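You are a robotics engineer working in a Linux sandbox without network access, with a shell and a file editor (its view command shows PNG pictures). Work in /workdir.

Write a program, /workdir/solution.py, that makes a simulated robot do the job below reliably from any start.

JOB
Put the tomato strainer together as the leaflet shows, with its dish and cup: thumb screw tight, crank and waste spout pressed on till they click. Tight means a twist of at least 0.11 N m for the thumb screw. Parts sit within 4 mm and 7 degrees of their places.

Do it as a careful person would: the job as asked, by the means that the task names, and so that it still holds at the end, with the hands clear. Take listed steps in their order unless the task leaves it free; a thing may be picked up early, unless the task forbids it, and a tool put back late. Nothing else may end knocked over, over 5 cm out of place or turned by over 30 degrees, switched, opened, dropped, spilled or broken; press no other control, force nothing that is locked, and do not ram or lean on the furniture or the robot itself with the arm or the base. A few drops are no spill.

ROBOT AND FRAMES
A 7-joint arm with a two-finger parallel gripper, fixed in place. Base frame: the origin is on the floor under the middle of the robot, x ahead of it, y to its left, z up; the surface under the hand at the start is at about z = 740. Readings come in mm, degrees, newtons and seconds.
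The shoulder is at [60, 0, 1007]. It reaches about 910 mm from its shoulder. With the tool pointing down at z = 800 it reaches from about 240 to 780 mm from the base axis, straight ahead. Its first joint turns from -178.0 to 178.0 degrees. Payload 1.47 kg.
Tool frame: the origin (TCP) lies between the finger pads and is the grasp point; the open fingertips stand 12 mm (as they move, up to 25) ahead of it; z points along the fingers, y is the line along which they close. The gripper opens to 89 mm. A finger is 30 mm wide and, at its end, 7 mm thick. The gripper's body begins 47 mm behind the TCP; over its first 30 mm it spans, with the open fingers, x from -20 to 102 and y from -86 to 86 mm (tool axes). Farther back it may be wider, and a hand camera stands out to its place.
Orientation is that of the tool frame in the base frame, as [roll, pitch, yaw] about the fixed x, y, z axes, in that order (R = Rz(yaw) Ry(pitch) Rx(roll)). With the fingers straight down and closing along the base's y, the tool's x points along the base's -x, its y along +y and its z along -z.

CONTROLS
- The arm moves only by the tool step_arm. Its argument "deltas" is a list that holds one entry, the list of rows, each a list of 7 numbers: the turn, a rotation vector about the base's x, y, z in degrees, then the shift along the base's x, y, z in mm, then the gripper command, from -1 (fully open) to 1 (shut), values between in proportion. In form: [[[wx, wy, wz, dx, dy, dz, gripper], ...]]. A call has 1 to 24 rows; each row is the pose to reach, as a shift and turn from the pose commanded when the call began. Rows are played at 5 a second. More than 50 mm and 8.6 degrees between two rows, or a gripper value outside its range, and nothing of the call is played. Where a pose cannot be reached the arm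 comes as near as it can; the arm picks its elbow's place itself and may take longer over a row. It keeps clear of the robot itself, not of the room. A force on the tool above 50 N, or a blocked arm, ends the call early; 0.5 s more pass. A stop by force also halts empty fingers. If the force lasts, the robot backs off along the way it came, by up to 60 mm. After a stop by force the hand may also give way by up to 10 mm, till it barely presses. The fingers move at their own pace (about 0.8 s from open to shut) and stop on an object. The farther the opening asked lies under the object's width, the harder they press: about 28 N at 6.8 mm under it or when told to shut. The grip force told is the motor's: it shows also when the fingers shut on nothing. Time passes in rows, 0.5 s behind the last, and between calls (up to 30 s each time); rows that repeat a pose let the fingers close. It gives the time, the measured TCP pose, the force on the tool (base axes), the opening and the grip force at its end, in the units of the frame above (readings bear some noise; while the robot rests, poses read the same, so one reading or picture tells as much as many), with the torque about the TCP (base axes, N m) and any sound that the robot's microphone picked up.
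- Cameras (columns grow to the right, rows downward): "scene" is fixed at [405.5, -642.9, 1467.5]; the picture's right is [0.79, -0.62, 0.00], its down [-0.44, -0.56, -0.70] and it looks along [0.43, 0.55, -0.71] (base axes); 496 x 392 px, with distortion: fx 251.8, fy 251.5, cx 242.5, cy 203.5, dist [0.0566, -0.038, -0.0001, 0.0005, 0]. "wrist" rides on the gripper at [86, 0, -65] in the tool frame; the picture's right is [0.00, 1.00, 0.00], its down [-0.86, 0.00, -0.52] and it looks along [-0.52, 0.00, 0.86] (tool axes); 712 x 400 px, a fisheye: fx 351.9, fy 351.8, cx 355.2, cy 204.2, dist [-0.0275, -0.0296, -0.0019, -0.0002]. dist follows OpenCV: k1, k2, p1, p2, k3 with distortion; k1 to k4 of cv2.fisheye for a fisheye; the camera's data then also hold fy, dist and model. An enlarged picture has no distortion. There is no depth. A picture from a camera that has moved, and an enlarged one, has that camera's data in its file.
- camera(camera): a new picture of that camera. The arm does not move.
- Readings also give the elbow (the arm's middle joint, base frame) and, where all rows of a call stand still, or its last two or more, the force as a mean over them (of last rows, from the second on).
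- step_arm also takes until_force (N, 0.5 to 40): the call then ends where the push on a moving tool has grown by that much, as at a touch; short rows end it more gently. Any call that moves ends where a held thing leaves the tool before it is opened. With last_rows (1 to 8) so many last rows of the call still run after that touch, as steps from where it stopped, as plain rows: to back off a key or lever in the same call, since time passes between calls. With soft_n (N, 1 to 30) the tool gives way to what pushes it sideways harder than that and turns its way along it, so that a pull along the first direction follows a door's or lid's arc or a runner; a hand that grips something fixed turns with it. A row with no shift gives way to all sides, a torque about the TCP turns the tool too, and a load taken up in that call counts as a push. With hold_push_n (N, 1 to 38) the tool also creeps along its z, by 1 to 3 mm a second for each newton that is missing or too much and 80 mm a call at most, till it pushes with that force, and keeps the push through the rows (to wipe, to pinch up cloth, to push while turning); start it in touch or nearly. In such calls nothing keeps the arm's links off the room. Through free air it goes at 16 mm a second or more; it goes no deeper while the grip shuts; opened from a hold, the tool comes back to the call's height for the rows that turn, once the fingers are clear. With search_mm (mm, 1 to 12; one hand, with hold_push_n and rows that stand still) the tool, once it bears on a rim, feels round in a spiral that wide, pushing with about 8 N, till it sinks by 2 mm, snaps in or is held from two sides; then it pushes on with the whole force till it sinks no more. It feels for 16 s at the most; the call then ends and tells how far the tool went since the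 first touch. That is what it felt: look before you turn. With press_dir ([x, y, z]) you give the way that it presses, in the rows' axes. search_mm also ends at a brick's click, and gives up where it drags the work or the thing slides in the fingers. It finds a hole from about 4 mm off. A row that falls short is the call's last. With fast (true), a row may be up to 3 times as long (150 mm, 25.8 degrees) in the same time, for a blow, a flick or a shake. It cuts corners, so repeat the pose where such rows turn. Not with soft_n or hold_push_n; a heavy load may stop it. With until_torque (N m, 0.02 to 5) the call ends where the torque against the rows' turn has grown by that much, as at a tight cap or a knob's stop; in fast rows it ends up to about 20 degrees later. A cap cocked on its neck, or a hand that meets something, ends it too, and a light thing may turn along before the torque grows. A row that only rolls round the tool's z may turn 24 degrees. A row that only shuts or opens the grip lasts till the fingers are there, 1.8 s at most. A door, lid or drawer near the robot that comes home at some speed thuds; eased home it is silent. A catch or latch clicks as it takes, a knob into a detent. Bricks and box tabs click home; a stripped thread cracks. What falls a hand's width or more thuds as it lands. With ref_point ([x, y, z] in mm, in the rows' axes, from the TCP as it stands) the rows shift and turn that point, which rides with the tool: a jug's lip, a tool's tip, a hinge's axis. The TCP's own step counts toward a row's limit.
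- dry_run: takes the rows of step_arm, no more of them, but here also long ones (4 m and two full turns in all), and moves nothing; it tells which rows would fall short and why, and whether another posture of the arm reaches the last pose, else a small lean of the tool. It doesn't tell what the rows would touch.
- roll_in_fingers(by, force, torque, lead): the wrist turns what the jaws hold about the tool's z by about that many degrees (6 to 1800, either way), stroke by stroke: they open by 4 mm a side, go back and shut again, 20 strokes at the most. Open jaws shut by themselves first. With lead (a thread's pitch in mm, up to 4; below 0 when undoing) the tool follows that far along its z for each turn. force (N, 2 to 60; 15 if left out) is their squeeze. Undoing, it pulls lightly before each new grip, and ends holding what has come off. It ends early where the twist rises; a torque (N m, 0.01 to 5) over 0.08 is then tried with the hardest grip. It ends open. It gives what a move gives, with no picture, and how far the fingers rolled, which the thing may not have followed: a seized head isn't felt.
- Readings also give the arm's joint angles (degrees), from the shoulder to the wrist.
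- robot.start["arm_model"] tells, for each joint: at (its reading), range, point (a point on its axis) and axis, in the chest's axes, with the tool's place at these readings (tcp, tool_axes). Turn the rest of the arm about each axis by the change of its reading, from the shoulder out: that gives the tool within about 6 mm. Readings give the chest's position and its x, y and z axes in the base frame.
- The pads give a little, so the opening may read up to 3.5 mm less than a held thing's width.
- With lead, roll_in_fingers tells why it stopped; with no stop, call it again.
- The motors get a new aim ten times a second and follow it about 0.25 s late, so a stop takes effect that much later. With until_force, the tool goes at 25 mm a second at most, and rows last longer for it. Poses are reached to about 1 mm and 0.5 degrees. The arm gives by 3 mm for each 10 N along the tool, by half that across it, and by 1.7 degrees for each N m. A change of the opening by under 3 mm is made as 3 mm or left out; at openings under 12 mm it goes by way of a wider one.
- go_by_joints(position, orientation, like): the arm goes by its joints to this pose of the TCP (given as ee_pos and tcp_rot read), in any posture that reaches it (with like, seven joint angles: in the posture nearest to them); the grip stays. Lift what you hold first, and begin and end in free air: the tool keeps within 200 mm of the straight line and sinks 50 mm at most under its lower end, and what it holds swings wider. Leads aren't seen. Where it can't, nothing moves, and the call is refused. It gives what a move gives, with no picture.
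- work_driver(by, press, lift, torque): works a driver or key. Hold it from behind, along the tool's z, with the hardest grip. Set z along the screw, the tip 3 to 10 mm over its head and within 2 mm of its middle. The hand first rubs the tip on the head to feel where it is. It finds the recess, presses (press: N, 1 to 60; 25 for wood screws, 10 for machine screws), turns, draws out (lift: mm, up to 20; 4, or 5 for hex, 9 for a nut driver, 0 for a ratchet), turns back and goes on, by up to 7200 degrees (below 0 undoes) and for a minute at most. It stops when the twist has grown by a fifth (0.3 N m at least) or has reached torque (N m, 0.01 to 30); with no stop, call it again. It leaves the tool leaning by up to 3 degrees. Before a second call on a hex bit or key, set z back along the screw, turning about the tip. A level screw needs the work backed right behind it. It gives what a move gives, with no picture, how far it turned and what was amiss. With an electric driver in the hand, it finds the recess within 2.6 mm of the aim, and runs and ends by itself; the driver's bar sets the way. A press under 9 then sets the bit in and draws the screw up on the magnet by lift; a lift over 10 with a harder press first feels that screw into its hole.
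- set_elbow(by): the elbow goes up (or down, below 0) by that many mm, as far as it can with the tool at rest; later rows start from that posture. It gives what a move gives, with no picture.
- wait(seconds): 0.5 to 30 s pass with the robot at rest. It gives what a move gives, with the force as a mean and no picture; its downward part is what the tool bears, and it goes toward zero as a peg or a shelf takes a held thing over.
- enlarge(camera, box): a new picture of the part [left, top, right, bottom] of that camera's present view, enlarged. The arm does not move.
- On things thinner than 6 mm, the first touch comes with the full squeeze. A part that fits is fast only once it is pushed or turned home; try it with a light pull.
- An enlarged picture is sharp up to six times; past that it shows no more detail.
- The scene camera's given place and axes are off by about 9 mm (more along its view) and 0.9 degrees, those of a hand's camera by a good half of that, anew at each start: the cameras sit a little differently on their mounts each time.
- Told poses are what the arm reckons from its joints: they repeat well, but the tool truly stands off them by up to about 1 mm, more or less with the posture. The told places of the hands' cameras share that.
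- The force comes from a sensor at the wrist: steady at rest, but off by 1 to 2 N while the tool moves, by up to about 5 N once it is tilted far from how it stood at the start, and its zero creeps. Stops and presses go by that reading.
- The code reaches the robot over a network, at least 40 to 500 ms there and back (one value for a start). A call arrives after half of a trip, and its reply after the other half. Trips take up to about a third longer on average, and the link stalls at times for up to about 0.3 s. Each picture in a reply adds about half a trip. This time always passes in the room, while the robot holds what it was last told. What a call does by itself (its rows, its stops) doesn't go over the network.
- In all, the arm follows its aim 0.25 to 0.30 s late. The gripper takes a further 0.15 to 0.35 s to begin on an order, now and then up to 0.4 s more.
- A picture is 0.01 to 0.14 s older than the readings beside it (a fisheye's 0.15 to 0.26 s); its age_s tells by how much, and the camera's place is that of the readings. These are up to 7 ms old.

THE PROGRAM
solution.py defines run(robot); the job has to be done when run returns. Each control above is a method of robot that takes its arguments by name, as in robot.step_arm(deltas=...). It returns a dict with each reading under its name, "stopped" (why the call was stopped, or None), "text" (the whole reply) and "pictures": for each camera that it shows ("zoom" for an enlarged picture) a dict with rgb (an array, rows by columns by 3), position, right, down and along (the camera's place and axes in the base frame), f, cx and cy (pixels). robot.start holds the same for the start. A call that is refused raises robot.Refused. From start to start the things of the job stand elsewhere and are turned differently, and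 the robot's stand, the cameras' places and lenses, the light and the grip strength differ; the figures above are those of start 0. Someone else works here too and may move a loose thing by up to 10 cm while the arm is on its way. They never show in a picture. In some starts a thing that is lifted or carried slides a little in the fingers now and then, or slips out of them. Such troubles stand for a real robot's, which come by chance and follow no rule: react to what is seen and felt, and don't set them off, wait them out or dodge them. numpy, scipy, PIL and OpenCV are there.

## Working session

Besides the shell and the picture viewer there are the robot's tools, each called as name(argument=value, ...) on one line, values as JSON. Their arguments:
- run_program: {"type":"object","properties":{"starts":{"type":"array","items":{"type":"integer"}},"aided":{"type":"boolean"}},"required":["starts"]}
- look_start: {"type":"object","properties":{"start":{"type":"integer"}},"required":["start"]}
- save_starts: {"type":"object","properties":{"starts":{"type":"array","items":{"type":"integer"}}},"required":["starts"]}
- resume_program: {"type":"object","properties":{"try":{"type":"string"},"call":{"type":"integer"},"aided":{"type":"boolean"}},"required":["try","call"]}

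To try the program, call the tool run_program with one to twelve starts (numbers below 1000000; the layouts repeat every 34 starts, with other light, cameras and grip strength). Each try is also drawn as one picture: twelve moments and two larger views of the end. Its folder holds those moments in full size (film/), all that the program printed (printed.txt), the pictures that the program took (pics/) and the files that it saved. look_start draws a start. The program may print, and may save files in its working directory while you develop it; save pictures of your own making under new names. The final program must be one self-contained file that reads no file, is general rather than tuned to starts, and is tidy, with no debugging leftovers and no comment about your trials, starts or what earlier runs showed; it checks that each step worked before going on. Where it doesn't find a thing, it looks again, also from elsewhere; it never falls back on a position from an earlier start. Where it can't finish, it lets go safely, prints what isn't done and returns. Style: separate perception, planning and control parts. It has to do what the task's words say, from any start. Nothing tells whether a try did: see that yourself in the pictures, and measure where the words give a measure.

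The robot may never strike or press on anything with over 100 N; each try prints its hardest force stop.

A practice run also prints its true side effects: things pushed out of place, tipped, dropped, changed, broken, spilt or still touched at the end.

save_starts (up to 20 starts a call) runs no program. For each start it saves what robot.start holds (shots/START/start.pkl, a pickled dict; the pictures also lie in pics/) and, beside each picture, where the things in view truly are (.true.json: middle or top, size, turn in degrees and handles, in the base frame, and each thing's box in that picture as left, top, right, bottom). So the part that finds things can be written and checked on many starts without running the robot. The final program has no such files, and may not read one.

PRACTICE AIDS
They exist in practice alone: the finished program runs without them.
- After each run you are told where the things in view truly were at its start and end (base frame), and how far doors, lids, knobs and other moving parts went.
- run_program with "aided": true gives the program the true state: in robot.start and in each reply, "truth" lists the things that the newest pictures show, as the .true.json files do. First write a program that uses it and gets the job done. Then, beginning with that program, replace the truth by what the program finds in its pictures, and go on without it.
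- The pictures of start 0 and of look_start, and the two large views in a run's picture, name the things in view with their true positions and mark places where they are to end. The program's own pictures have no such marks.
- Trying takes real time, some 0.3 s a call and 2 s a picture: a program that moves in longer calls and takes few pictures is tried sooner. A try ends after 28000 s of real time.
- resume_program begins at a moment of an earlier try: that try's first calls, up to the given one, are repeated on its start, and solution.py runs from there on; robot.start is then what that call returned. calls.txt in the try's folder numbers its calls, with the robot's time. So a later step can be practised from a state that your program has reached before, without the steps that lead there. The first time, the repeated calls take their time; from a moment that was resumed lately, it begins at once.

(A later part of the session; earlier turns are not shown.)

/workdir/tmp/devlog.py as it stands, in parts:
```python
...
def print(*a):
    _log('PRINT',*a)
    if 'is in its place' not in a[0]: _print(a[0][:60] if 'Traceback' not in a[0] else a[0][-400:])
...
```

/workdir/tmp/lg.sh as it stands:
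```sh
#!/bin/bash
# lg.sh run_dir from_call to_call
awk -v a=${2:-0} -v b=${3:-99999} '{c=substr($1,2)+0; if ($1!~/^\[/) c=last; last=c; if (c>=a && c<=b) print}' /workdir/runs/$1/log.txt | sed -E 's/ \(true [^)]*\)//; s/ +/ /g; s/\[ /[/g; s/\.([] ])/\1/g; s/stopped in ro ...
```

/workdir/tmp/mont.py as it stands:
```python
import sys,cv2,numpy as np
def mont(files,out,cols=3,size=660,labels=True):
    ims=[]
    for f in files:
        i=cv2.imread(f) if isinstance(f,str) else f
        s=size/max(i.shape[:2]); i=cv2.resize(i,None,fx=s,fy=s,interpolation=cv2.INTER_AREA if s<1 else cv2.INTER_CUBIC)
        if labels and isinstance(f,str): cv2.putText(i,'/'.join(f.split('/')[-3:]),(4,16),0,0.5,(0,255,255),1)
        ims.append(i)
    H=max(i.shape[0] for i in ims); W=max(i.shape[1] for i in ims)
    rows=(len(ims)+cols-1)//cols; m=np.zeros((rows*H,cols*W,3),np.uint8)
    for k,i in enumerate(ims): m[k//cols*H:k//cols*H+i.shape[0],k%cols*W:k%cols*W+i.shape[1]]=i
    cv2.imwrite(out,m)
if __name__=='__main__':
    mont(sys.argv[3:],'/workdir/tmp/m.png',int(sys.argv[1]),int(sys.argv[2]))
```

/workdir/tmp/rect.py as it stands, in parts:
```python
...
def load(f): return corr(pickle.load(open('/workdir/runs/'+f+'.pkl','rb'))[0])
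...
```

```bash
cd /workdir; cat /tmp/dropped1.log; W=160 tmp/lg.sh 029_start5 125 999 | grep -v "lying screw q=0\.[0-3]" | head -90
```

```text
seed 0 layout 0 done 10 299s route 66s {'noline': 1} (plunger x1)
     FAIL dish at [ 662. -308.  761.] z [ 0.  0. -1.]: Trying again: there is no way to grip the dish. | LOST dish
     FAIL auger at [546. -10. 759.] z [-0.27  0.96 -0.1 ]: lay auger | Trying again: no pose of the hand is in reach and clear.
     FAIL screw at [602. 522. 759.] z [ 0.  0. -1.]: lay screw
     lay plunger
     FAIL bushing at [457. 273. 750.] z [-0. -0. -1.]: lay bushing
     FAIL hopper at [754. 328. 784.] z [ 0. -0. -1.]: lay hopper
seed 1 layout 1 done 10 36s route 21s {}
     lay plunger
     FAIL hopper at [796. 306. 778.] z [0.65 0.57 0.51]: Trying again: there is no way to grip the hopper. | LOST hopper
seed 2 layout 2 done 10 257s route 55s {} (screw x2) (crank x1)
     FAIL dish at [ 613. -351.  761.] z [ 0.  0. -1.]: Trying again: there is no way to grip the dish. | LOST dish
     FAIL bushing at [462. 374. 750.] z [ 0.  0. -1.]: lay bushing
     FAIL hopper at [762. 235. 784.] z [ 0. -0. -1.]: lay hopper
seed 3 layout 3 done 10 84s route 12s {} (spout x1)
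     FAIL dish at [ 559. -384.  761.] z [ 0. -0. -1.]: Trying again: there is no way to grip the dish. | LOST dish
     FAIL screw at [583. 606. 759.] z [ 0.  0. -1.]: lay screw
     lay plunger
seed 4 layout 4 done 10 87s route 13s {} (cup x1)
     FAIL dish at [ 624. -175.  761.] z [-0.  0. -1.]: Trying again: there is no way to grip the dish. | LOST dish
     FAIL auger at [511. 112. 759.] z [ 0.12  0.99 -0.1 ]: Trying again: there is no way to grip the auger. | LOST auger
     FAIL bushing at [533. 269. 750.] z [-0. -0. -1.]: lay bushing
[126 287s] seated screen q=0.76 offsets [0.9 0.5 2.1] in stand [50.9 0.1 105 ] err [1.1 -1.1 0.3]
[126 287s] PRINT The screen is in its place.
[126 287s] STEP g screw cpu 37
[126 287s] grasp screw cost 170 #42 [627 534 769] lean 37>77 face 77
[132 301s] lying screw q=0.81 moved [0.2 -2.7 -0 ] 6deg err [0.4 -1 0.4]
[132 301s] grasp screw cost 175 #42 [628 533 769] lean 37>82 face 83
[136 312s] took screw gap 38.1 27.6
[138 314s] held screw q=0.96 gap 38.1 change [-5.4 -0.1 -0.7 -1.2 15.5 -1.2] err [1 -0.6 -0.7]
[138 314s] laying screw [594 532 774] lean 21>0 face 89
[138 314s] carry line [629 537] h29 > [634 542] h53 > [600 525] h42
[142 334s] step_arm row 14: force [] F [0 0.6 -0.6] gap 38.1
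[144 338s] tighten False
[144 338s] grasp screw cost 130 #4 [606 520 771] lean 14>91 face 6
[150 349s] lying screw q=0.50 moved [2.4 7.5 0.1] 3deg err [0.8 -0.7 -3.4]
[150 349s] lying screw q=0.47 moved [-1.1 -0.3 -0.3] 1deg err [2.3 -0.7 -3.9]
[150 349s] grasp screw cost 216 #18 [607 531 770] lean 35>-3 face -3
[153 354s] lying screw q=0.40 moved [-0.3 0.2 -0.1] 0deg err [1.4 -1 -3.6]
[153 354s] PRINT Trying again: the screw is not where it was.
[153 354s] search screw [585.3 532.2 742.3] 0
[173 395s] lying screw q=0.80 moved [0.6 -0.1 0.3] 0deg err [0.8 -1.3 -0.4]
[173 395s] lying screw q=0.81 moved [-0.4 -0.1 0.3] 0deg err [0.8 -1.3 -0.4]
[173 395s] lying screw q=0.72 moved [-0.4 0.5 0.2] 2deg err [0.6 -1.3 0 ]
[173 395s] lying screw q=0.81 moved [-0.4 -0.1 0.3] 0deg err [0.8 -1.3 -0.4]
[173 395s] anyhow screw q=0.81 z [1.0, -0.01, 0.01] err [0.8 -1.3 -0.4]
[173 395s] confirm screw [583.2 530.9 752.2] True
[173 395s] grasp screw cost 170 #40 [603 527 766] lean 15>88 face 90
[179 412s] lying screw q=0.76 moved [0.1 0.3 0.1] 0deg err [0.9 -1.1 -0.3]
[179 412s] grasp screw cost 170 #40 [603 527 766] lean 15>87 face 90
[183 423s] took screw gap 38.1 27.9
[185 424s] held screw q=0.95 gap 38.1 change [-3.2 0.3 0.9 -0.3 4.2 -2.4] err [0.9 -1.5 -1.7]
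[185 424s] laying screw [594 527 774] lean 22>0 face 88
[185 424s] carry line [603 529] h28 > [600 525] h42
[188 443s] step_arm row 15: force [] F [0.3 0.3 -0.3] gap 38.1
[190 447s] tighten False
[190 447s] grasp screw cost 130 #4 [606 521 771] lean 14>90 face 6
[195 455s] lying screw q=0.46 moved [2.2 2 0.4] 5deg err [0.5 -0.1 -3.2]
[195 455s] lying screw q=0.45 moved [-0.9 -0.2 -0.4] 1deg err [1.6 -0.5 -3.9]
[195 455s] PRINT Trying again: the screw is not where it was.
[195 455s] search screw [582.8 525.3 742.2] 0
[213 492s] lying screw q=0.74 moved [0.6 0.2 0.7] 1deg err [0.8 -0.7 -0 ]
[213 492s] lying screw q=0.74 moved [-0.7 -0.2 0.7] 1deg err [0.8 -0.7 -0 ]
[213 492s] lying screw q=0.74 moved [-0.2 -0 0.6] 1deg err [0.8 -0.7 -0 ]
[213 492s] lying screw q=0.74 moved [-0.7 -0.2 0.6] 1deg err [0.8 -0.7 -0 ]
[213 492s] anyhow screw q=0.75 z [1.0, -0.05, 0.01] err [0.9 -0.7 -0.1]
[213 492s] confirm screw [583.2 526.1 752.2] True
[213 492s] grasp screw cost 166 #40 [602 522 766] lean 15>84 face 87
[219 512s] lying screw q=0.82 moved [-0 -0.4 -1.2] 1deg err [0.9 -1 -1.2]
[219 512s] grasp screw cost 172 #42 [602 524 770] lean 22>85 face 88
[223 523s] took screw gap 38.1 28.2
[225 524s] held screw q=0.96 gap 38.1 change [-0.1 -0.1 -0.1 -1 2.1 -1.3] err [1 -0.7 -0.6]
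[225 524s] laying screw [594 531 774] lean 22>0 face 89
[225 524s] carry line [603 525] h29 > [600 525] h42
[228 541s] step_arm row 15: force [] F [0 -0.1 -0.2] gap 38.1
[230 546s] tighten False
[230 546s] grasp screw cost 130 #4 [605 520 771] lean 14>90 face 6
[235 554s] lying screw q=0.44 moved [2.8 1.8 0.2] 3deg err [1 0.1 -3.3]
[235 554s] lying screw q=0.47 moved [-0.7 -1 -0.3] 3deg err [2.6 -0.2 -3.8]
[235 554s] PRINT Trying again: the screw is not where it was.
[235 554s] search screw [582.7 525.1 742.2] 0
[253 591s] lying screw q=0.72 moved [-0.1 -0.1 0.4] 0deg err [1.2 -0.7 -0.4]
[253 591s] lying screw q=0.72 moved [0 0 0.4] 0deg err [1.2 -0.7 -0.4]
[253 591s] lying screw q=0.73 moved [-0.2 -0 -0 ] 1deg err [1 -0.7 -0.1]
[253 591s] lying screw q=0.72 moved [-0.1 -0.3 0.5] 0deg err [1.2 -0.7 -0.4]
[253 591s] anyhow screw q=0.73 z [1.0, -0.0, -0.02] err [1 -0.7 -0.1]
[253 591s] confirm screw [584.3 525.5 752.2] True
[253 591s] grasp screw cost 172 #42 [603 524 771] lean 22>93 face 90
[259 611s] lying screw q=0.78 moved [0.1 -0.1 -0.7] 1deg err [1.2 -0.8 -0.6]
[259 611s] grasp screw cost 170 #42 [603 524 770] lean 22>91 face 90
[263 623s] took screw gap 38.1 27.7
[265 624s] held screw q=0.98 gap 38.1 change [1.4 -0.7 1.1 -2.3 -2.7 -0.9] err [0.5 -0.4 0.2]
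[265 624s] laying screw [594 531 773] lean 20>-0 face 89
[265 624s] carry line [603 526] h30 > [600 525] h42
[268 642s] step_arm row 14: force [] F [0.6 -0.6 -0.5] gap 38.1
[270 646s] tighten False
[270 646s] grasp screw cost 130 #4 [605 520 771] lean 14>91 face 6
[275 655s] lying screw q=0.46 moved [3.4 3.5 0.3] 4deg err [0.3 -0.7 -3.3]
[275 655s] lying screw q=0.49 moved [-0.3 -1.1 -0.2] 2deg err [1.6 -1 -3.7]
[275 655s] grasp screw cost 216 #18 [609 527 769] lean 34>-2 face -2
[278 660s] lying screw q=0.45 moved [-0.6 -0.3 -0.2] 0deg err [1 -1.3 -3.9]
[278 660s] lying screw q=0.44 moved [-0.3 0.2 -0.2] 1deg err [1.3 -1.5 -3.9]
[278 660s] PRINT Trying again: the screw is not where it was.
[283 670s] PRINT Not done: screw, bushing, crank, spout, hopper, plunger.
[283 670s] END cpu 103
```

```bash
cd /workdir && for s in 14 16; do echo == $s; W=170 tmp/lg.sh 029_start$s 0 999 | sed -n '/STEP place bushing/,/bushing is in its/p' | grep -v "lying bushing q=0\.[0-3]"; done
```

```text
== 14
[186 467s] STEP place bushing cpu 35
[186 467s] grasp bushing cost 23 #0 [413 79 806] lean 0>42 face 87
[192 477s] lying bushing q=0.91 moved [-2.3 -4.5 0.4] 0deg err [0.3 0.2 0.3]
[192 477s] grasp bushing cost 23 #0 [411 74 806] lean 0>-93 face 87
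[195 484s] step_arm row 3: the held thing left the tool; the commanded pose is now the measured one [] F [0.1 0.1 0.2] gap 31.6
[197 487s] PRINT Trying again: the fingers missed the bushing.
[197 487s] search bushing [409.8 46.7 786.4] 0
[217 514s] lying bushing q=0.83 moved [-0.1 -0 0.4] 1deg err [-0.4 -0.1 0.3]
[217 514s] lying bushing q=0.84 moved [-0.1 -0 0.3] 1deg err [-0.4 -0.1 0.3]
[217 514s] lying bushing q=0.84 moved [0 -0.3 0.2] 1deg err [-0.4 -0.1 0.4]
[217 514s] anyhow bushing q=0.84 z [0.05, 1.0, -0.0] err [-0.4 -0.1 0.3]
[217 514s] confirm bushing [415.1 49.2 756 ] True
[217 514s] grasp bushing cost 77 #0 [421 74 803] lean 30>178 face 87
[221 531s] lying bushing q=0.90 moved [0.1 0 -0 ] 0deg err [-0.3 -0 0.3]
[221 531s] grasp bushing cost 77 #0 [421 75 803] lean 30>178 face 87
[225 544s] took bushing gap 28.3 0.1
[227 545s] PRINT Trying again: the bushing slipped out of the fingers.
[227 545s] search bushing [409.2 46.9 829.4] 0
[247 573s] lying bushing q=0.85 moved [0.3 0.2 1.2] 1deg err [-0.4 0.2 0.1]
[247 573s] lying bushing q=0.85 moved [0.2 0.2 0.2] 1deg err [-0.4 0.2 0.1]
[247 573s] lying bushing q=0.85 moved [-0.3 0.4 -0.1] 2deg err [-0.4 0.2 0.1]
[247 573s] anyhow bushing q=0.85 z [0.03, 1.0, -0.01] err [-0.4 0.2 0.1]
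[247 573s] confirm bushing [408.9 49.5 756 ] True
[247 573s] grasp bushing cost 77 #0 [414 75 804] lean 30>180 face 88
[251 588s] lying bushing q=0.91 moved [0 0.1 0.1] 0deg err [-0.3 0.3 0.2]
[251 588s] grasp bushing cost 77 #0 [414 75 804] lean 30>179 face 88
[255 597s] took bushing gap 28.8 0.1
[257 598s] PRINT Trying again: the bushing slipped out of the fingers.
[257 598s] search bushing [401.1 48 829.4] 0
[277 626s] lying bushing q=0.85 moved [-0.1 0.1 1.1] 1deg err [-0.3 0.4 0.1]
[277 626s] lying bushing q=0.85 moved [0.3 0.1 -0.3] 1deg err [-0.3 0.4 0.1]
[277 626s] lying bushing q=0.85 moved [0.3 -0.2 0.3] 1deg err [-0.3 0.4 0.1]
[277 626s] anyhow bushing q=0.85 z [0.02, 1.0, -0.0] err [-0.3 0.4 0.1]
[277 626s] confirm bushing [401.9 48.8 756 ] True
[277 626s] grasp bushing cost 57 #0 [393 76 806] lean 15>-2 face 89
[281 638s] lying bushing q=0.91 moved [0.2 -0 0.1] 0deg err [-0.1 0.3 0.2]
[281 638s] grasp bushing cost 57 #0 [393 75 806] lean 15>-2 face 89
[285 648s] took bushing gap 30.0 5.4
[287 649s] held bushing q=0.93 gap 30.0 change [-0.3 0.2 1 0.1 0.1 0.6] err [0.4 0 -0.2]
[287 649s] carry line [398 58] h74 > [437 82] h93 > [570 159] h134
[291 654s] stand from here [-0.1 -0.5 -0.1]
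[294 657s] held bushing q=0.91 gap 29.5 change [-0.1 -0 0 -0.1 0.1 0 ] err [-0.4 -0.9 -0.6]
[296 666s] push bushing True short by -0.1 [570 128 867] lean 0>-107 face 90 F [-0.3 4.9 0 ] gap 31.9 j [5 17 10 113 -4 50 -74]
[300 671s] seated bushing q=0.90 offsets [0.6 0.7 2 ] in stand [-31.6 0.1 104.6] err [0.2 -0.1 0.5]
[300 671s] STEP keep dish cpu 71
[302 672s] seated dish q=0.88 offsets [-0.6 0.4 0.7] in stand [124.1 0.5 13.4] err [0.3 -0.1 -0.3]
[302 672s] STEP keep cup cpu 71
[307 681s] seated cup q=0.88 offsets [-1.8 1.3 0.5] in stand [211.6 1.3 12.2] err [1 -0.7 -1.4]
[307 681s] PRINT The bushing is in its place.
== 16
[205 496s] STEP place bushing cpu 45
[205 496s] grasp bushing cost 35 #0 [418 197 806] lean 0>43 face 88
[210 503s] lying bushing q=0.88 moved [-0.2 -0.5 0.1] 0deg err [0 -0.2 0.1]
[210 503s] grasp bushing cost 36 #0 [418 197 806] lean 0>-92 face 88
[214 512s] took bushing gap 29.2 8.5
[216 513s] PRINT Trying again: the bushing slipped out of the fingers.
[216 513s] search bushing [417.5 169.3 831.5] 0
[235 538s] lying bushing q=0.85 moved [0.1 0.3 0.1] 0deg err [-0.4 0.4 0.1]
[235 538s] lying bushing q=0.85 moved [0.2 -0.1 -0 ] 0deg err [-0.4 0.4 0.1]
[235 538s] lying bushing q=0.85 moved [0.1 0.3 0.1] 0deg err [-0.4 0.4 0.1]
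[235 538s] anyhow bushing q=0.85 z [0.04, 1.0, 0.0] err [-0.4 0.4 0.1]
[235 538s] confirm bushing [422.4 171.1 756 ] True
[235 538s] grasp bushing cost 36 #0 [418 196 806] lean 0>88 face 88
[239 552s] lying bushing q=0.88 moved [0.3 0.4 0.2] 0deg err [-0.2 0.7 0.3]
[239 552s] grasp bushing cost 35 #0 [418 197 806] lean 0>-92 face 88
[243 560s] took bushing gap 30.2 4.0
[245 560s] held bushing q=0.90 gap 30.2 change [0.5 0.1 0.1 -0.1 -0.3 -0 ] err [0.6 0.4 0.4]
[245 560s] carry line [419 180] h75 > [570 260] h134
[248 564s] stand from here [0.2 -0.4 -0.5]
[251 567s] held bushing q=0.91 gap 30.2 change [0 -0 -0 -0.1 -0 -0 ] err [0.3 0.6 0.5]
[253 576s] SHORT [570 225 865] lean 1>100 face 90 got [570 229 865] lean 1>90 face 90 [17 23 8 104 -3 53 -64] clock: 575.5 ee_pos: [570.2, 228.6, 865.2] tcp_rot: [180.0, 
[253 576s] push bushing True short by 1.0 [570 228 865] lean 1>100 face 90 F [2.2 6.8 -2.3] gap 32.0 j [17 23 8 104 -3 53 -64]
[255 579s] SHORT [570 229 925] lean 1>90 face 90 got [570 224 924] lean 0>104 face 90 [16 19 8 100 -3 61 -65] clock: 579.1 ee_pos: [570.1, 224.5, 924.5] tcp_rot: [-179.9,
[257 580s] seated bushing q=0.86 offsets [0.5 0.5 0.7] in stand [-31.5 0.3 104.7] err [0.2 0.2 0.6]
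[257 580s] STEP keep dish cpu 58
[259 582s] seated dish q=0.87 offsets [-0.6 2.1 0.2] in stand [122 0.8 13.4] err [0.9 1.2 -0.5]
[259 582s] STEP keep cup cpu 58
[263 587s] seated cup q=0.99 offsets [0.9 0.6 0 ] in stand [212.4 -0.5 14.9] err [-1.2 -0.2 1 ]
[263 587s] PRINT The bushing is in its place.
```

```bash
cd /workdir && echo == 19; W=170 tmp/lg.sh 029_start19 0 999 | sed -n '/spotted/,/dish is in its/p' | grep -v "lying dish q=0\.[0-3]"; echo == 15;  W=170 tmp/lg.sh 029_start15 0 999 | sed -n '/STEP g screw/,/took screw/p'| grep -v "lying screw q=0\.[0-3]"; grep -h spotted runs/029*/log.txt runs/028*/log.txt
```

```text
== 19
[28 56s] spotted leaflet:? rest:18 block:1 hopper:1 dish:2 cup:1 auger:1 screen:1 plunger:2 spout:2 crank:1 bushing:1 screw:1
[28 56s] STEP place dish cpu 14
[28 56s] grasp dish cost 9 #1 [614 -135 782] lean 0>0 face 26
[33 73s] lying dish q=0.90 moved [-0.7 1 -0.9] 1deg err [0.9 0.1 -0.9]
[33 73s] grasp dish cost 12 #1 [614 -134 781] lean 1>173 face 25
[35 79s] step_arm row 7: force n [] F [-0.2 -0.1 0.6] gap 23.6
[37 82s] PRINT Trying again: the fingers missed the dish.
[37 82s] search dish [635.7 -180.8 739.1] 0
[52 111s] lying dish q=0.60 moved [-0.5 0.1 -1.3] 1deg err [0.4 -0.8 -1.3]
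[52 111s] lying dish q=0.56 moved [0.1 0.5 -1.3] 0deg err [0.4 -0.8 -1.3]
[52 111s] lying dish q=0.54 moved [-0.2 -0.1 -0.3] 1deg err [-1.4 -0.2 -0.3]
[52 111s] lying dish q=0.55 moved [-0.2 0.6 -0.3] 0deg err [0.2 -0.7 -1.6]
[52 111s] lying dish q=0.55 moved [-0.6 0.1 0.3] 1deg err [0.4 -0.9 -1 ]
[52 111s] anyhow dish q=0.69 z [0.03, 0.0, 1.0] err [0.6 -0.7 -1.6]
[52 111s] confirm dish [557.8 -133.9 740 ] True
[52 111s] grasp dish cost 11 #1 [540 -85 781] lean 2>-171 face 20
[57 127s] lying dish q=0.86 moved [-0 0.3 -0 ] 1deg err [0.4 -0.4 -1.6]
[57 127s] grasp dish cost 11 #1 [540 -84 780] lean 1>-162 face 20
[61 137s] took dish gap 2.8 23.7
[63 139s] held dish q=0.90 gap 2.8 change [-0.6 0.2 -0 0.3 0.2 0.1] err [-0.5 0.2 -0.9]
[63 139s] carry line [556 -134] h27 > [650 -126] h40 > [570 95] h59
[67 148s] stand from here [0.2 -0.2 0 ]
[70 153s] held dish q=0.69 gap 2.8 change [2.7 0 1.1 0.1 -2.1 -0 ] err [0.4 -2.2 2.4]
[71 158s] step_arm row 18: force [] F [-0.2 0.4 0.8] gap 2.8
[71 158s] push dish False short by 5.3 [623 97 796] lean 2>-99 face -90 F [-0.2 0.4 0.8] gap 2.8 j [34 35 -27 102 19 49 88]
[75 164s] held dish q=0.72 gap 2.8 change [0.5 0 -0.9 0.1 -0.4 0.1] err [0.1 -2.1 3.7]
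[76 169s] step_arm row 14: force [] F [0 1 -0.4] gap 2.8
[76 169s] push dish False short by 6.7 [623 98 795] lean 2>-100 face -90 F [0 1 -0.4] gap 2.8 j [34 35 -28 102 18 49 89]
[80 175s] held dish q=0.77 gap 2.8 change [0.5 0 -0.8 0 -0.2 0 ] err [0.2 -3.2 4.6]
[81 180s] step_arm row 15: force [] F [-0.3 0.5 0.2] gap 2.8
[81 180s] push dish False short by 7.9 [624 98 794] lean 2>-100 face -90 F [-0.3 0.5 0.2] gap 2.8 j [34 35 -27 102 17 49 89]
[85 186s] held dish q=0.76 gap 2.8 change [0.5 -0 -0.8 -0.1 -0.4 -0 ] err [0.8 -3.4 5.8]
[86 191s] step_arm row 13: force [] F [0.4 0.3 0.6] gap 2.8
[86 191s] push dish False short by 10.8 [621 98 793] lean 3>-96 face -90 F [0.4 0.3 0.6] gap 2.8 j [34 34 -27 102 17 50 90]
[90 197s] held dish q=0.70 gap 2.8 change [0.5 0 -0.8 -0 -0.2 -0 ] err [0.2 -3.3 6.4]
[91 200s] step_arm row 5: force n [] F [-0.4 -2.1 -0.4] gap 3.2
[91 200s] push dish False short by 40.9 [623 100 793] lean 3>-95 face -90 F [-0.4 -2.1 -0.4] gap 3.2 j [35 32 -28 101 15 53 91]
[95 205s] held dish q=0.68 gap 3.2 change [0.1 0 -0.1 0.1 -0 -0.1] err [0.5 -3.3 6.4]
[96 208s] step_arm row 4: force n [] F [-0.5 -2.3 -0.9] gap 3.2
[96 208s] push dish False short by 41.6 [623 98 793] lean 3>-96 face -90 F [-0.5 -2.3 -0.9] gap 3.2 j [35 31 -28 101 15 52 91]
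[98 210s] laying dish [623 -253 779] lean 3>-36 face -30
[98 210s] carry line [570 95] h58 > [600 -300] h40
[100 218s] step_arm row 8: force n [] F [0 0.7 0.3] gap 2.8
[101 220s] step_arm row 3: force n [] F [0.3 0.5 0.3] gap 2.8
[103 224s] grasp dish cost 9 #1 [626 -254 782] lean 0>158 face -30
[107 229s] lying dish q=0.82 moved [-1 1.1 -0.8] 1deg err [0.5 -0.6 -0.7]
[107 229s] grasp dish cost 10 #1 [626 -254 781] lean 1>118 face -30
[111 240s] took dish gap 2.8 23.1
[113 242s] held dish q=0.83 gap 2.8 change [-1.1 0.2 0.4 0.4 -0.8 -0.2] err [-0.8 -0 -0.9]
[113 242s] carry line [598 -298] h26 > [570 95] h59
[116 248s] stand from here [0.1 -0.1 0 ]
[119 252s] held dish q=0.94 gap 2.8 change [-0.2 0 0.5 0 -0 -0.1] err [0.3 -0.5 -1.6]
[120 258s] step_arm row 19: force [] F [-0.2 1 0.1] gap 2.8
[120 258s] push dish True short by -0.5 [622 94 797] lean 1>-112 face -90 F [-0.2 1 0.1] gap 2.8 j [31 34 -25 102 18 48 88]
[124 264s] seated dish q=0.89 offsets [-1.2 1.5 0.8] in stand [125.2 0.4 12.8] err [0.7 -1.3 -1.4]
[124 264s] PRINT The dish is in its place.
== 15
[121 220s] STEP g screw cpu 33
[121 220s] grasp screw cost inf
[121 220s] grasp screw cost inf
[121 220s] grasp screw cost inf
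[121 220s] grasp screw cost inf
[121 220s] grasp screw cost inf
[121 220s] PRINT Trying again: there is no way to grip the screw.
[121 220s] search screw [491.7 478.9 752.2] 0
[140 252s] lying screw q=0.80 moved [0.6 -1.6 0.4] 6deg err [0.3 -0.1 0.6]
[140 252s] lying screw q=0.80 moved [0.3 0.1 0.4] 2deg err [0.3 -0.1 0.6]
[140 252s] lying screw q=0.79 moved [0.2 0 -0.1] 2deg err [0.2 -0.2 0.7]
[140 252s] lying screw q=0.76 moved [0.8 0.2 -0.5] 4deg err [0.2 -0.2 0.7]
[140 252s] anyhow screw q=0.80 z [0.15, 0.99, -0.0] err [0.3 -0.1 0.7]
[140 252s] confirm screw [491.7 478.8 752.2] True
[140 252s] grasp screw cost 226 #61 [487 497 769] lean 0>-99 face -9
[146 271s] lying screw q=0.81 moved [-0.6 0 -0.5] 1deg err [-0.2 -0.1 0.4]
[146 271s] grasp screw cost 227 #61 [487 497 769] lean 1>81 face -9
[150 280s] took screw gap 38.1 24.5
[28 46s]    spotted leaflet:? rest:18 block:3 hopper:2 dish:1 cup:2 auger:2 screen:1 plunger:6 spout:2 crank:3 bushing:1 screw:2
[27 42s]    spotted leaflet:? rest:18 block:2 hopper:1 dish:1 cup:1 auger:1 screen:1 plunger:1 spout:2 crank:2 bushing:5 screw:1
[27 44s]    spotted leaflet:? rest:18 block:3 hopper:1 dish:1 cup:1 auger:1 screen:2 plunger:3 spout:2 crank:2 bushing:6 screw:2
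[30 43s]    spotted leaflet:? rest:18 block:2 hopper:1 dish:1 cup:0 auger:1 screen:1 plunger:1 spout:2 crank:1 bushing:0 screw:1
[28 43s]    spotted leaflet:? rest:18 block:2 hopper:3 dish:2 cup:2 auger:1 screen:1 plunger:3 spout:2 crank:1 bushing:2 screw:1
[27 43s]    spotted leaflet:? rest:18 block:1 hopper:1 dish:1 cup:1 auger:2 screen:1 plunger:1 spout:2 crank:1 bushing:1 screw:3
[28 56s]    spotted leaflet:? rest:18 block:1 hopper:1 dish:2 cup:1 auger:1 screen:1 plunger:2 spout:2 crank:1 bushing:1 screw:1
[27 55s]    spotted leaflet:? rest:18 block:2 hopper:2 dish:1 cup:2 auger:1 screen:1 plunger:1 spout:1 crank:0 bushing:1 screw:0
[27 41s]    spotted leaflet:? rest:18 block:2 hopper:1 dish:1 cup:1 auger:2 screen:0 plunger:1 spout:2 crank:1 bushing:2 screw:2
[28 49s]    spotted leaflet:? rest:19 block:2 hopper:1 dish:1 cup:1 auger:2 screen:0 plunger:0 spout:2 crank:1 bushing:2 screw:0
[27 43s]    spotted leaflet:? rest:18 block:1 hopper:1 dish:1 cup:1 auger:2 screen:2 plunger:0 spout:1 crank:0 bushing:0 screw:1
[27 55s]    spotted leaflet:? rest:18 block:2 hopper:2 dish:2 cup:2 auger:2 screen:1 plunger:1 spout:1 crank:0 bushing:1 screw:2
```

```bash
cd /workdir && grep -H -A1 "took bushing" runs/02[2-9]*/log.txt | grep -v "^--" | sed -E 's/runs\///; s/\/log.txt//; s/\(true.*//' | cut -c1-140 | awk '/took/{printf "%s ", $0; next}{print $4,$5,$6,$7,$8}' | cut -c1-150; ls runs/029_start19/o00[67]*; ls runs/029_start14/o0[12]*bushing*
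```

```text
022_start0:[219 554s]   took bushing gap 30.0 4.4 bushing q=0.89 gap 30.0 change
022_start1:[195 499s]   took bushing gap 30.0 4.4 bushing q=0.92 gap 30.0 change
022_start2:[197 528s]   took bushing gap 30.4 3.9 bushing q=0.90 gap 30.4 change
022_start3:[217 556s]   took bushing gap 29.7 3.8 bushing q=0.92 gap 29.7 change
022_start3:[238 591s]   took bushing gap 29.7 2.9 bushing q=0.80 gap 29.7 change
022_start3:[253 617s]   took bushing gap 29.7 2.7 bushing q=0.80 gap 29.7 change
022_start3:[268 643s]   took bushing gap 28.4 0.0 Trying again: the bushing slipped
022_start3:[294 693s]   took bushing gap 29.7 3.0 bushing q=0.89 gap 29.7 change
022_start7:[216 580s]   took bushing gap 29.9 4.4 bushing q=0.87 gap 29.9 change
023_start2:[195 521s]   took bushing gap 30.4 3.9 bushing q=0.92 gap 30.4 change
023_start3:[287 689s]   took bushing gap 30.0 4.3 bushing q=0.91 gap 30.0 change
023_start4:[183 480s]   took bushing gap 30.0 4.0 bushing q=0.91 gap 30.0 change
023_start5:[286 792s]   took bushing gap 30.1 4.8 bushing q=0.88 gap 30.1 change
023_start6:[206 512s]   took bushing gap 30.2 3.3 bushing q=0.90 gap 30.2 change
023_start7:[222 588s]   took bushing gap 29.9 4.3 bushing q=0.87 gap 29.9 change
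023_start8:[264 594s]   took bushing gap 30.4 4.2 bushing q=0.88 gap 30.4 change
023_start9:[209 523s]   took bushing gap 30.3 3.5 bushing q=0.95 gap 30.3 change
025_start10:[286 626s]   took bushing gap 30.4 4.2 bushing q=0.92 gap 30.4 change
025_start12:[325 762s]   took bushing gap 30.1 3.9 bushing q=0.86 gap 30.1 change
025_start3:[223 541s]   took bushing gap 29.7 3.1 bushing q=0.94 gap 29.7 change
025_start5:[230 643s]   took bushing gap 29.1 7.1 bushing q=0.88 gap 29.1 change
025_start8:[238 567s]   took bushing gap 30.4 3.6 bushing q=0.87 gap 30.4 change
028_start11:[245 582s]   took bushing gap 30.4 4.0 bushing q=0.93 gap 30.4 change
028_start12:[200 558s]   took bushing gap 30.1 4.4 bushing q=0.83 gap 30.1 change
028_start3:[213 548s]   took bushing gap 30.0 4.5 bushing q=0.92 gap 30.0 change
029_start13:[227 601s]   took bushing gap 30.4 3.9 bushing q=0.90 gap 30.4 change
029_start14:[225 544s]   took bushing gap 28.3 0.1 Trying again: the bushing slipped
029_start14:[255 597s]   took bushing gap 28.8 0.1 Trying again: the bushing slipped
029_start14:[285 648s]   took bushing gap 30.0 5.4 bushing q=0.93 gap 30.0 change
029_start15:[230 582s]   took bushing gap 30.0 4.4 bushing q=0.87 gap 30.0 change
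029_start16:[214 512s]   took bushing gap 29.2 8.5 Trying again: the bushing slipped
029_start16:[243 560s]   took bushing gap 30.2 4.0 bushing q=0.90 gap 30.2 change
029_start17:[196 512s]   took bushing gap 30.0 3.4 bushing q=0.89 gap 30.0 change
029_start18:[177 481s]   took bushing gap 30.4 4.0 bushing q=0.86 gap 30.4 change
029_start19:[258 722s]   took bushing gap 30.4 2.8 bushing q=0.89 gap 30.4 change
029_start19:[290 791s]   took bushing gap 32.0 7.7 bushing q=0.81 gap 32.0 change
runs/029_start19/o0063_held_dish.jpg
runs/029_start19/o0070_held_dish.jpg
runs/029_start19/o0075_held_dish.jpg
runs/029_start14/o0192_lying_bushing.jpg
runs/029_start14/o0217_any0_bushing.jpg
runs/029_start14/o0217_any1_bushing.jpg
runs/029_start14/o0217_any2_bushing.jpg
runs/029_start14/o0217_lying_bushing.jpg
runs/029_start14/o0221_lying_bushing.jpg
runs/029_start14/o0247_any0_bushing.jpg
runs/029_start14/o0247_any1_bushing.jpg
runs/029_start14/o0247_any2_bushing.jpg
runs/029_start14/o0247_lying_bushing.jpg
runs/029_start14/o0251_lying_bushing.jpg
runs/029_start14/o0277_any0_bushing.jpg
runs/029_start14/o0277_any1_bushing.jpg
runs/029_start14/o0277_any2_bushing.jpg
runs/029_start14/o0277_lying_bushing.jpg
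runs/029_start14/o0281_lying_bushing.jpg
runs/029_start14/o0287_held_bushing.jpg
runs/029_start14/o0294_held_bushing.jpg
```

```bash
cd /workdir && r=runs/029_start14; python3 tmp/mont.py 4 400 $r/o0192_lying_bushing.jpg $r/o0217_any0_bushing.jpg $r/o0221_lying_bushing.jpg $r/o0251_lying_bushing.jpg $r/o0287_held_bushing.jpg runs/029_start19/o0063_held_dish.jpg runs/029_start19/o0070_held_dish.jpg runs/029_start19/o0090_held_dish.jpg; W=170 tmp/lg.sh 029_start19 250 310 | grep -v "lying bushing q=0\.[0-3]"
```

```text
[254 710s] lying bushing q=0.86 moved [-0.3 -0.6 -0.3] 0deg err [0.3 -0.5 -0.3]
[254 710s] grasp bushing cost 29 #0 [402 262 805] lean 0>-88 face 92
[258 722s] took bushing gap 30.4 2.8
[260 723s] held bushing q=0.89 gap 30.4 change [0.7 -0 -0.2 -0.1 -0.3 -0.2] err [0.2 0.8 0.1]
[260 723s] carry line [402 245] h75 > [570 309] h133
[263 728s] stand from here [-0.2 -0.1 -0.6]
[266 733s] held bushing q=0.90 gap 30.4 change [-0 0 0.1 0.1 -0 0 ] err [-0.5 0.6 -0.6]
[268 744s] SHORT [570 274 864] lean 0>66 face 90 got [570 278 864] lean 1>27 face 90 [17 27 13 99 -8 54 -57] clock: 743.7 ee_pos: [569.8, 277.8, 863.6] tcp_rot: [179.4, -
[268 744s] push bushing True short by 1.2 [570 277 864] lean 0>66 face 90 F [3.1 7.5 -2.5] gap 32.0 j [17 27 13 99 -8 54 -57]
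[272 750s] seated bushing q=0.90 offsets [8 0.7 0.9] in stand [-39 -0.1 104.2] err [0.3 0.7 0.8]
[277 760s] seated bushing q=0.75 offsets [7 1.2 2.6] in stand [-38 0.7 103.1] err [0.7 -0.4 0.1]
[281 768s] seated bushing q=0.84 offsets [6 3.4 1.3] in stand [-37 -0.3 101.6] err [0.2 -1.4 -1.9]
[281 768s] grasp bushing cost 19 #0 [570 284 861] lean 1>-91 face 89
[287 782s] lying bushing q=0.87 moved [0.4 0.8 1.6] 0deg err [0.5 -0.6 -0.2]
[287 782s] grasp bushing cost 19 #0 [571 285 862] lean 1>-91 face 89
[290 791s] took bushing gap 32.0 7.7
[292 792s] held bushing q=0.81 gap 32.0 change [1.7 -0.1 -1.1 -0 -0.7 0.2] err [0.6 0.8 1 ]
[294 798s] carry line [571 309] h133 > [570 309] h134
[297 801s] stand from here [-0.2 -0 -0.3]
[300 806s] held bushing q=0.88 gap 32.0 change [0 -0 0 0 -0.1 -0.1] err [0 1.7 1.3]
[302 816s] step_arm row 11: force [] F [-0.2 2.4 1.3] gap 32.0
[302 816s] push bushing True short by 0.6 [570 276 863] lean 1>89 face 90 F [-0.2 2.4 1.3] gap 32.0 j [28 27 0 98 1 54 -62]
[306 822s] seated bushing q=0.91 offsets [2 0.9 4 ] in stand [-33 -0.2 105 ] err [0.2 0.7 -0.1]
[306 822s] PRINT The bushing is in its place.
[306 822s] STEP place crank cpu 59
[306 822s] grasp crank cost 15 #44 [385 326 769] lean 0>78 face -12
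```

View /workdir/tmp/m.png

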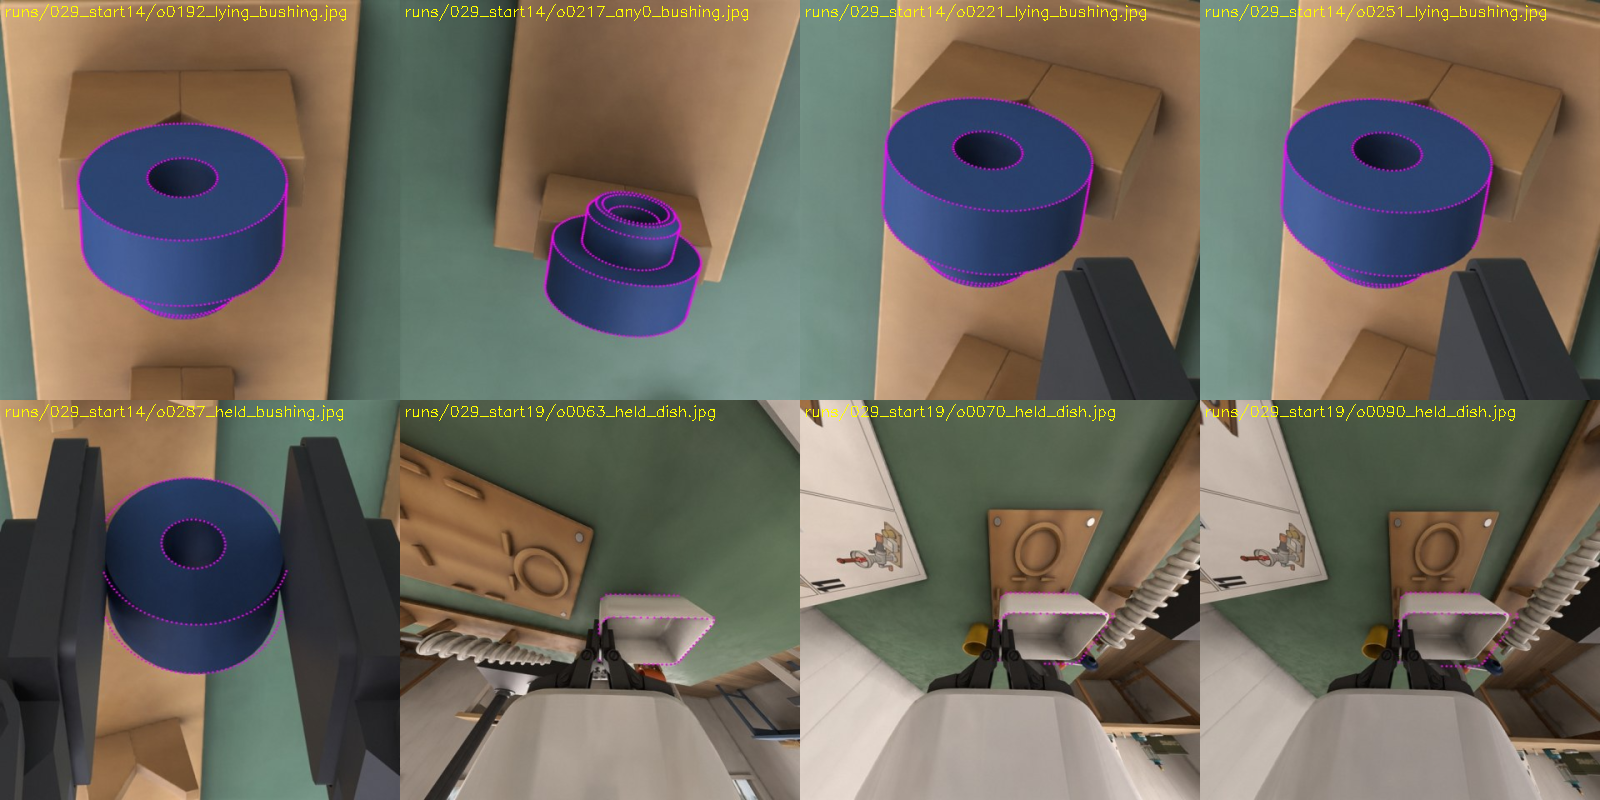

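```bash
cd /workdir && cat tmp/dev.py; python3 - <<'E'
import pickle,glob
for f in sorted(glob.glob('runs/029_start1[89]/d*_held_*.pkl'))[:24]:
    h,vs,r=pickle.load(open(f,'rb')); v=vs[0]; print(f[9:],v['focal'].round(),v['middle'].round(),v['size'],round(r[0],2))
E
grep -n "enlarge" runs/029_start19/calls.txt | sed -n 1,14p
```

```text
import glob,pickle,sys,time,os,json
sys.path.insert(0,'/workdir/tmp')
from mont import mont
for f in sorted(glob.glob('/workdir/src/*.py')): exec(compile(open(f).read(),f,'exec'))
np.set_printoptions(precision=2,suppress=True,linewidth=200)
def loadv(f,mount=np.eye(4)): return View(pickle.load(open('/workdir/runs/'+f+'.pkl','rb'))[0],mount)
def overlay(v,items,crop=True,size=640):
    im=v.rgb[:,:,::-1].copy(); allp=[]
    for sh,T in items:
        p,_=sh.edges(T,v.eye,4/v.scale_at(apply(T,sh.centre))); 
        for c,pl in v.covers:
            if c is not sh: p=p[~c.hides(pl,p,v.eye)]
        u=v.project(p); allp.append(u[v.holds(u)])
    u=np.vstack(allp)
    if not len(u): return im
    lo=np.maximum(u.min(0)-25,0).astype(int); hi=np.minimum(u.max(0)+25,v.size).astype(int)
    if not crop: lo=np.zeros(2,int); hi=v.size
    s=size/max(hi-lo); im=cv2.resize(im[lo[1]:hi[1],lo[0]:hi[0]],None,fx=s,fy=s,interpolation=cv2.INTER_CUBIC)
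    for q in (u-lo+0.5)*s-0.5: cv2.circle(im,(int(q[0]*16),int(q[1]*16)),10,(255,0,255),-1,cv2.LINE_AA,4)
    return im
def six(T): return np.r_[T[:3,3],rotvec(T[:3,:3])]

def unslim(d):
    v=View.__new__(View); v.__dict__.update(d); v.rgb=cv2.imdecode(d['png'],1)
    lab=cv2.cvtColor(v.rgb.astype(np.float32)/255,cv2.COLOR_RGB2Lab); v.lab=cv2.GaussianBlur(lab*np.float32((1,1.6,1.6)),(0,0),0.7)
    v.covers=[(hand_shape(d['gap']),v.tool)]+[(SHAPES[n],T) for n,T in d['covers']]; return v
def dump(f):
    g,vs,r=pickle.load(open(f,'rb')); return g,[unslim(v) for v in vs],r
start18/d0038_held_dish.pkl [166. 166.] [356. 356.] [712 712] 0.84
start18/d0045_held_dish.pkl [166. 166.] [356. 356.] [712 712] 0.92
start18/d0062_held_cup.pkl [696. 696.] [355. 221.] [712 712] 0.96
start18/d0068_held_cup.pkl [696. 696.] [355. 221.] [712 712] 0.95
start18/d0085_held_auger.pkl [598. 598.] [359. 277.] [712 712] 0.8
start18/d0091_held_auger.pkl [600. 600.] [358. 276.] [712 712] 0.83
start18/d0109_held_screen.pkl [621. 621.] [356. 264.] [712 712] 0.87
start18/d0116_held_screen.pkl [616. 616.] [356. 266.] [712 712] 0.88
start18/d0135_held_screw.pkl [944. 944.] [355.  81.] [712 712] 0.84
start18/d0143_held_screw.pkl [948. 948.] [356.  78.] [712 712] 0.76
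start18/d0179_held_bushing.pkl [1204. 1204.] [354. -71.] [712 712] 0.86
start18/d0186_held_bushing.pkl [1198. 1198.] [357. -68.] [712 712] 0.89
start18/d0203_held_crank.pkl [479. 479.] [522. 305.] [712 712] 0.92
start18/d0209_held_crank.pkl [485. 485.] [523. 301.] [712 712] 0.92
start18/d0246_held_spout.pkl [780. 780.] [360. 172.] [712 712] 0.95
start18/d0254_held_spout.pkl [777. 777.] [355. 175.] [712 712] 0.97
start18/d0270_held_hopper.pkl [242. 242.] [192. 192.] [712 712] 0.94
start18/d0277_held_hopper.pkl [238. 238.] [201. 201.] [712 712] 0.96
start18/d0282_held_hopper.pkl [236. 236.] [205. 205.] [712 712] 0.93
start18/d0299_held_plunger.pkl [1086. 1086.] [357.  -1.] [712 712] 0.95
start18/d0306_held_plunger.pkl [1095. 1095.] [357.  -6.] [712 712] 0.96
start19/d0063_held_dish.pkl [166. 166.] [356. 356.] [712 712] 0.9
start19/d0070_held_dish.pkl [166. 166.] [356. 356.] [712 712] 0.69
start19/d0075_held_dish.pkl [166. 166.] [356. 356.] [712 712] 0.72
16:16 35.8 s enlarge
19:19 41.9 s enlarge
22:22 46.9 s enlarge
25:25 51.6 s enlarge
28:28 56.9 s enlarge
33:33 73.9 s enlarge
46:46 99.8 s enlarge
49:49 105.4 s enlarge
52:52 111.2 s enlarge
57:57 127.5 s enlarge
63:63 139.6 s enlarge
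67:67 149.0 s enlarge
70:70 153.2 s enlarge
75:75 165.0 s enlarge
```

```bash
cd /workdir && cat > solution.py <<'E'
def run(robot):
    for box in ([330,170,630,400],[230,0,630,400],[80,150,630,300],[80,0,630,400],[300,0,400,400],[330,170,680,400],[330,100,712,300],[500,140,620,260]):
        p=robot.enlarge(camera='wrist',box=box)['pictures']['zoom']
        print(box,p['rgb'].shape,round(p['f']),round(p['cx']),round(p['cy']),[round(v,2) for v in p['along']])
E
```

```text
(no output)
```

run_program(starts=[0], aided=true)

```text
start 0: the program ran to its end; ended at 3 s after 8 calls; force stops 0; side effects: none; picture: runs/030_start0/film.png
truly, at the start (base frame, mm): pulp dish middle [632.0, -317.0, 761.0], turned -166.0 degrees; skins cup middle [684.0, -179.0, 766.0], turned 142.0 degrees; strainer auger middle [466.0, 24.0, 787.0], turned -84.0 degrees; strainer screen middle [488.0, -188.0, 786.0], turned -84.0 degrees; shaft bushing middle [451.0, 181.0, 786.0], turned -84.0 degrees; strainer hopper middle [690.0, 402.0, 784.0], turned 4.0 degrees; strainer plunger middle [647.0, 278.0, 804.0], turned 173.0 degrees; thumb screw middle [529.0, 583.0, 752.0], turned -28.0 degrees; strainer crank middle [482.0, 343.0, 751.0], turned -173.0 degrees; waste spout middle [500.0, -313.0, 786.0], turned -111.0 degrees; drying rest middle [476.0, -72.0, 763.0], turned -84.0 degrees
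truly, at the end (base frame, mm): pulp dish middle [632.0, -317.0, 761.0], turned -166.0 degrees; skins cup middle [684.0, -179.0, 766.0], turned 142.0 degrees; strainer auger middle [466.0, 24.0, 787.0], turned -84.0 degrees; strainer screen middle [488.0, -188.0, 786.0], turned -84.0 degrees; shaft bushing middle [451.0, 181.0, 786.0], turned -84.0 degrees; strainer hopper middle [690.0, 402.0, 784.0], turned 4.0 degrees; strainer plunger middle [647.0, 278.0, 804.0], turned 173.0 degrees; thumb screw middle [529.0, 583.0, 752.0], turned -28.0 degrees; strainer crank middle [482.0, 343.0, 751.0], turned -173.0 degrees; waste spout middle [500.0, -313.0, 786.0], turned -111.0 degrees; drying rest middle [476.0, -72.0, 763.0], turned -84.0 degrees
[330, 170, 630, 400] (712, 712, 3) 501 41 149 [np.float64(0.52), np.float64(-0.0), np.float64(-0.86)]
[230, 0, 630, 400] (712, 712, 3) 360 186 369 [np.float64(0.52), np.float64(-0.0), np.float64(-0.86)]
[80, 150, 630, 300] (712, 712, 3) 325 356 328 [np.float64(0.52), np.float64(-0.0), np.float64(-0.86)]
[80, 0, 630, 400] (712, 712, 3) 258 356 365 [np.float64(0.52), np.float64(-0.0), np.float64(-0.86)]
[300, 0, 400, 400] (712, 712, 3) 542 365 366 [np.float64(0.52), np.float64(-0.0), np.float64(-0.86)]
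[330, 170, 680, 400] (712, 712, 3) 309 48 48 [np.float64(0.52), np.float64(-0.0), np.float64(-0.86)]
[330, 100, 712, 300] (712, 712, 3) 166 356 356 [np.float64(0.52), np.float64(-0.0), np.float64(-0.86)]
[500, 140, 620, 260] (712, 712, 3) 1276 -560 377 [np.float64(0.52), np.float64(-0.0), np.float64(-0.86)]
```

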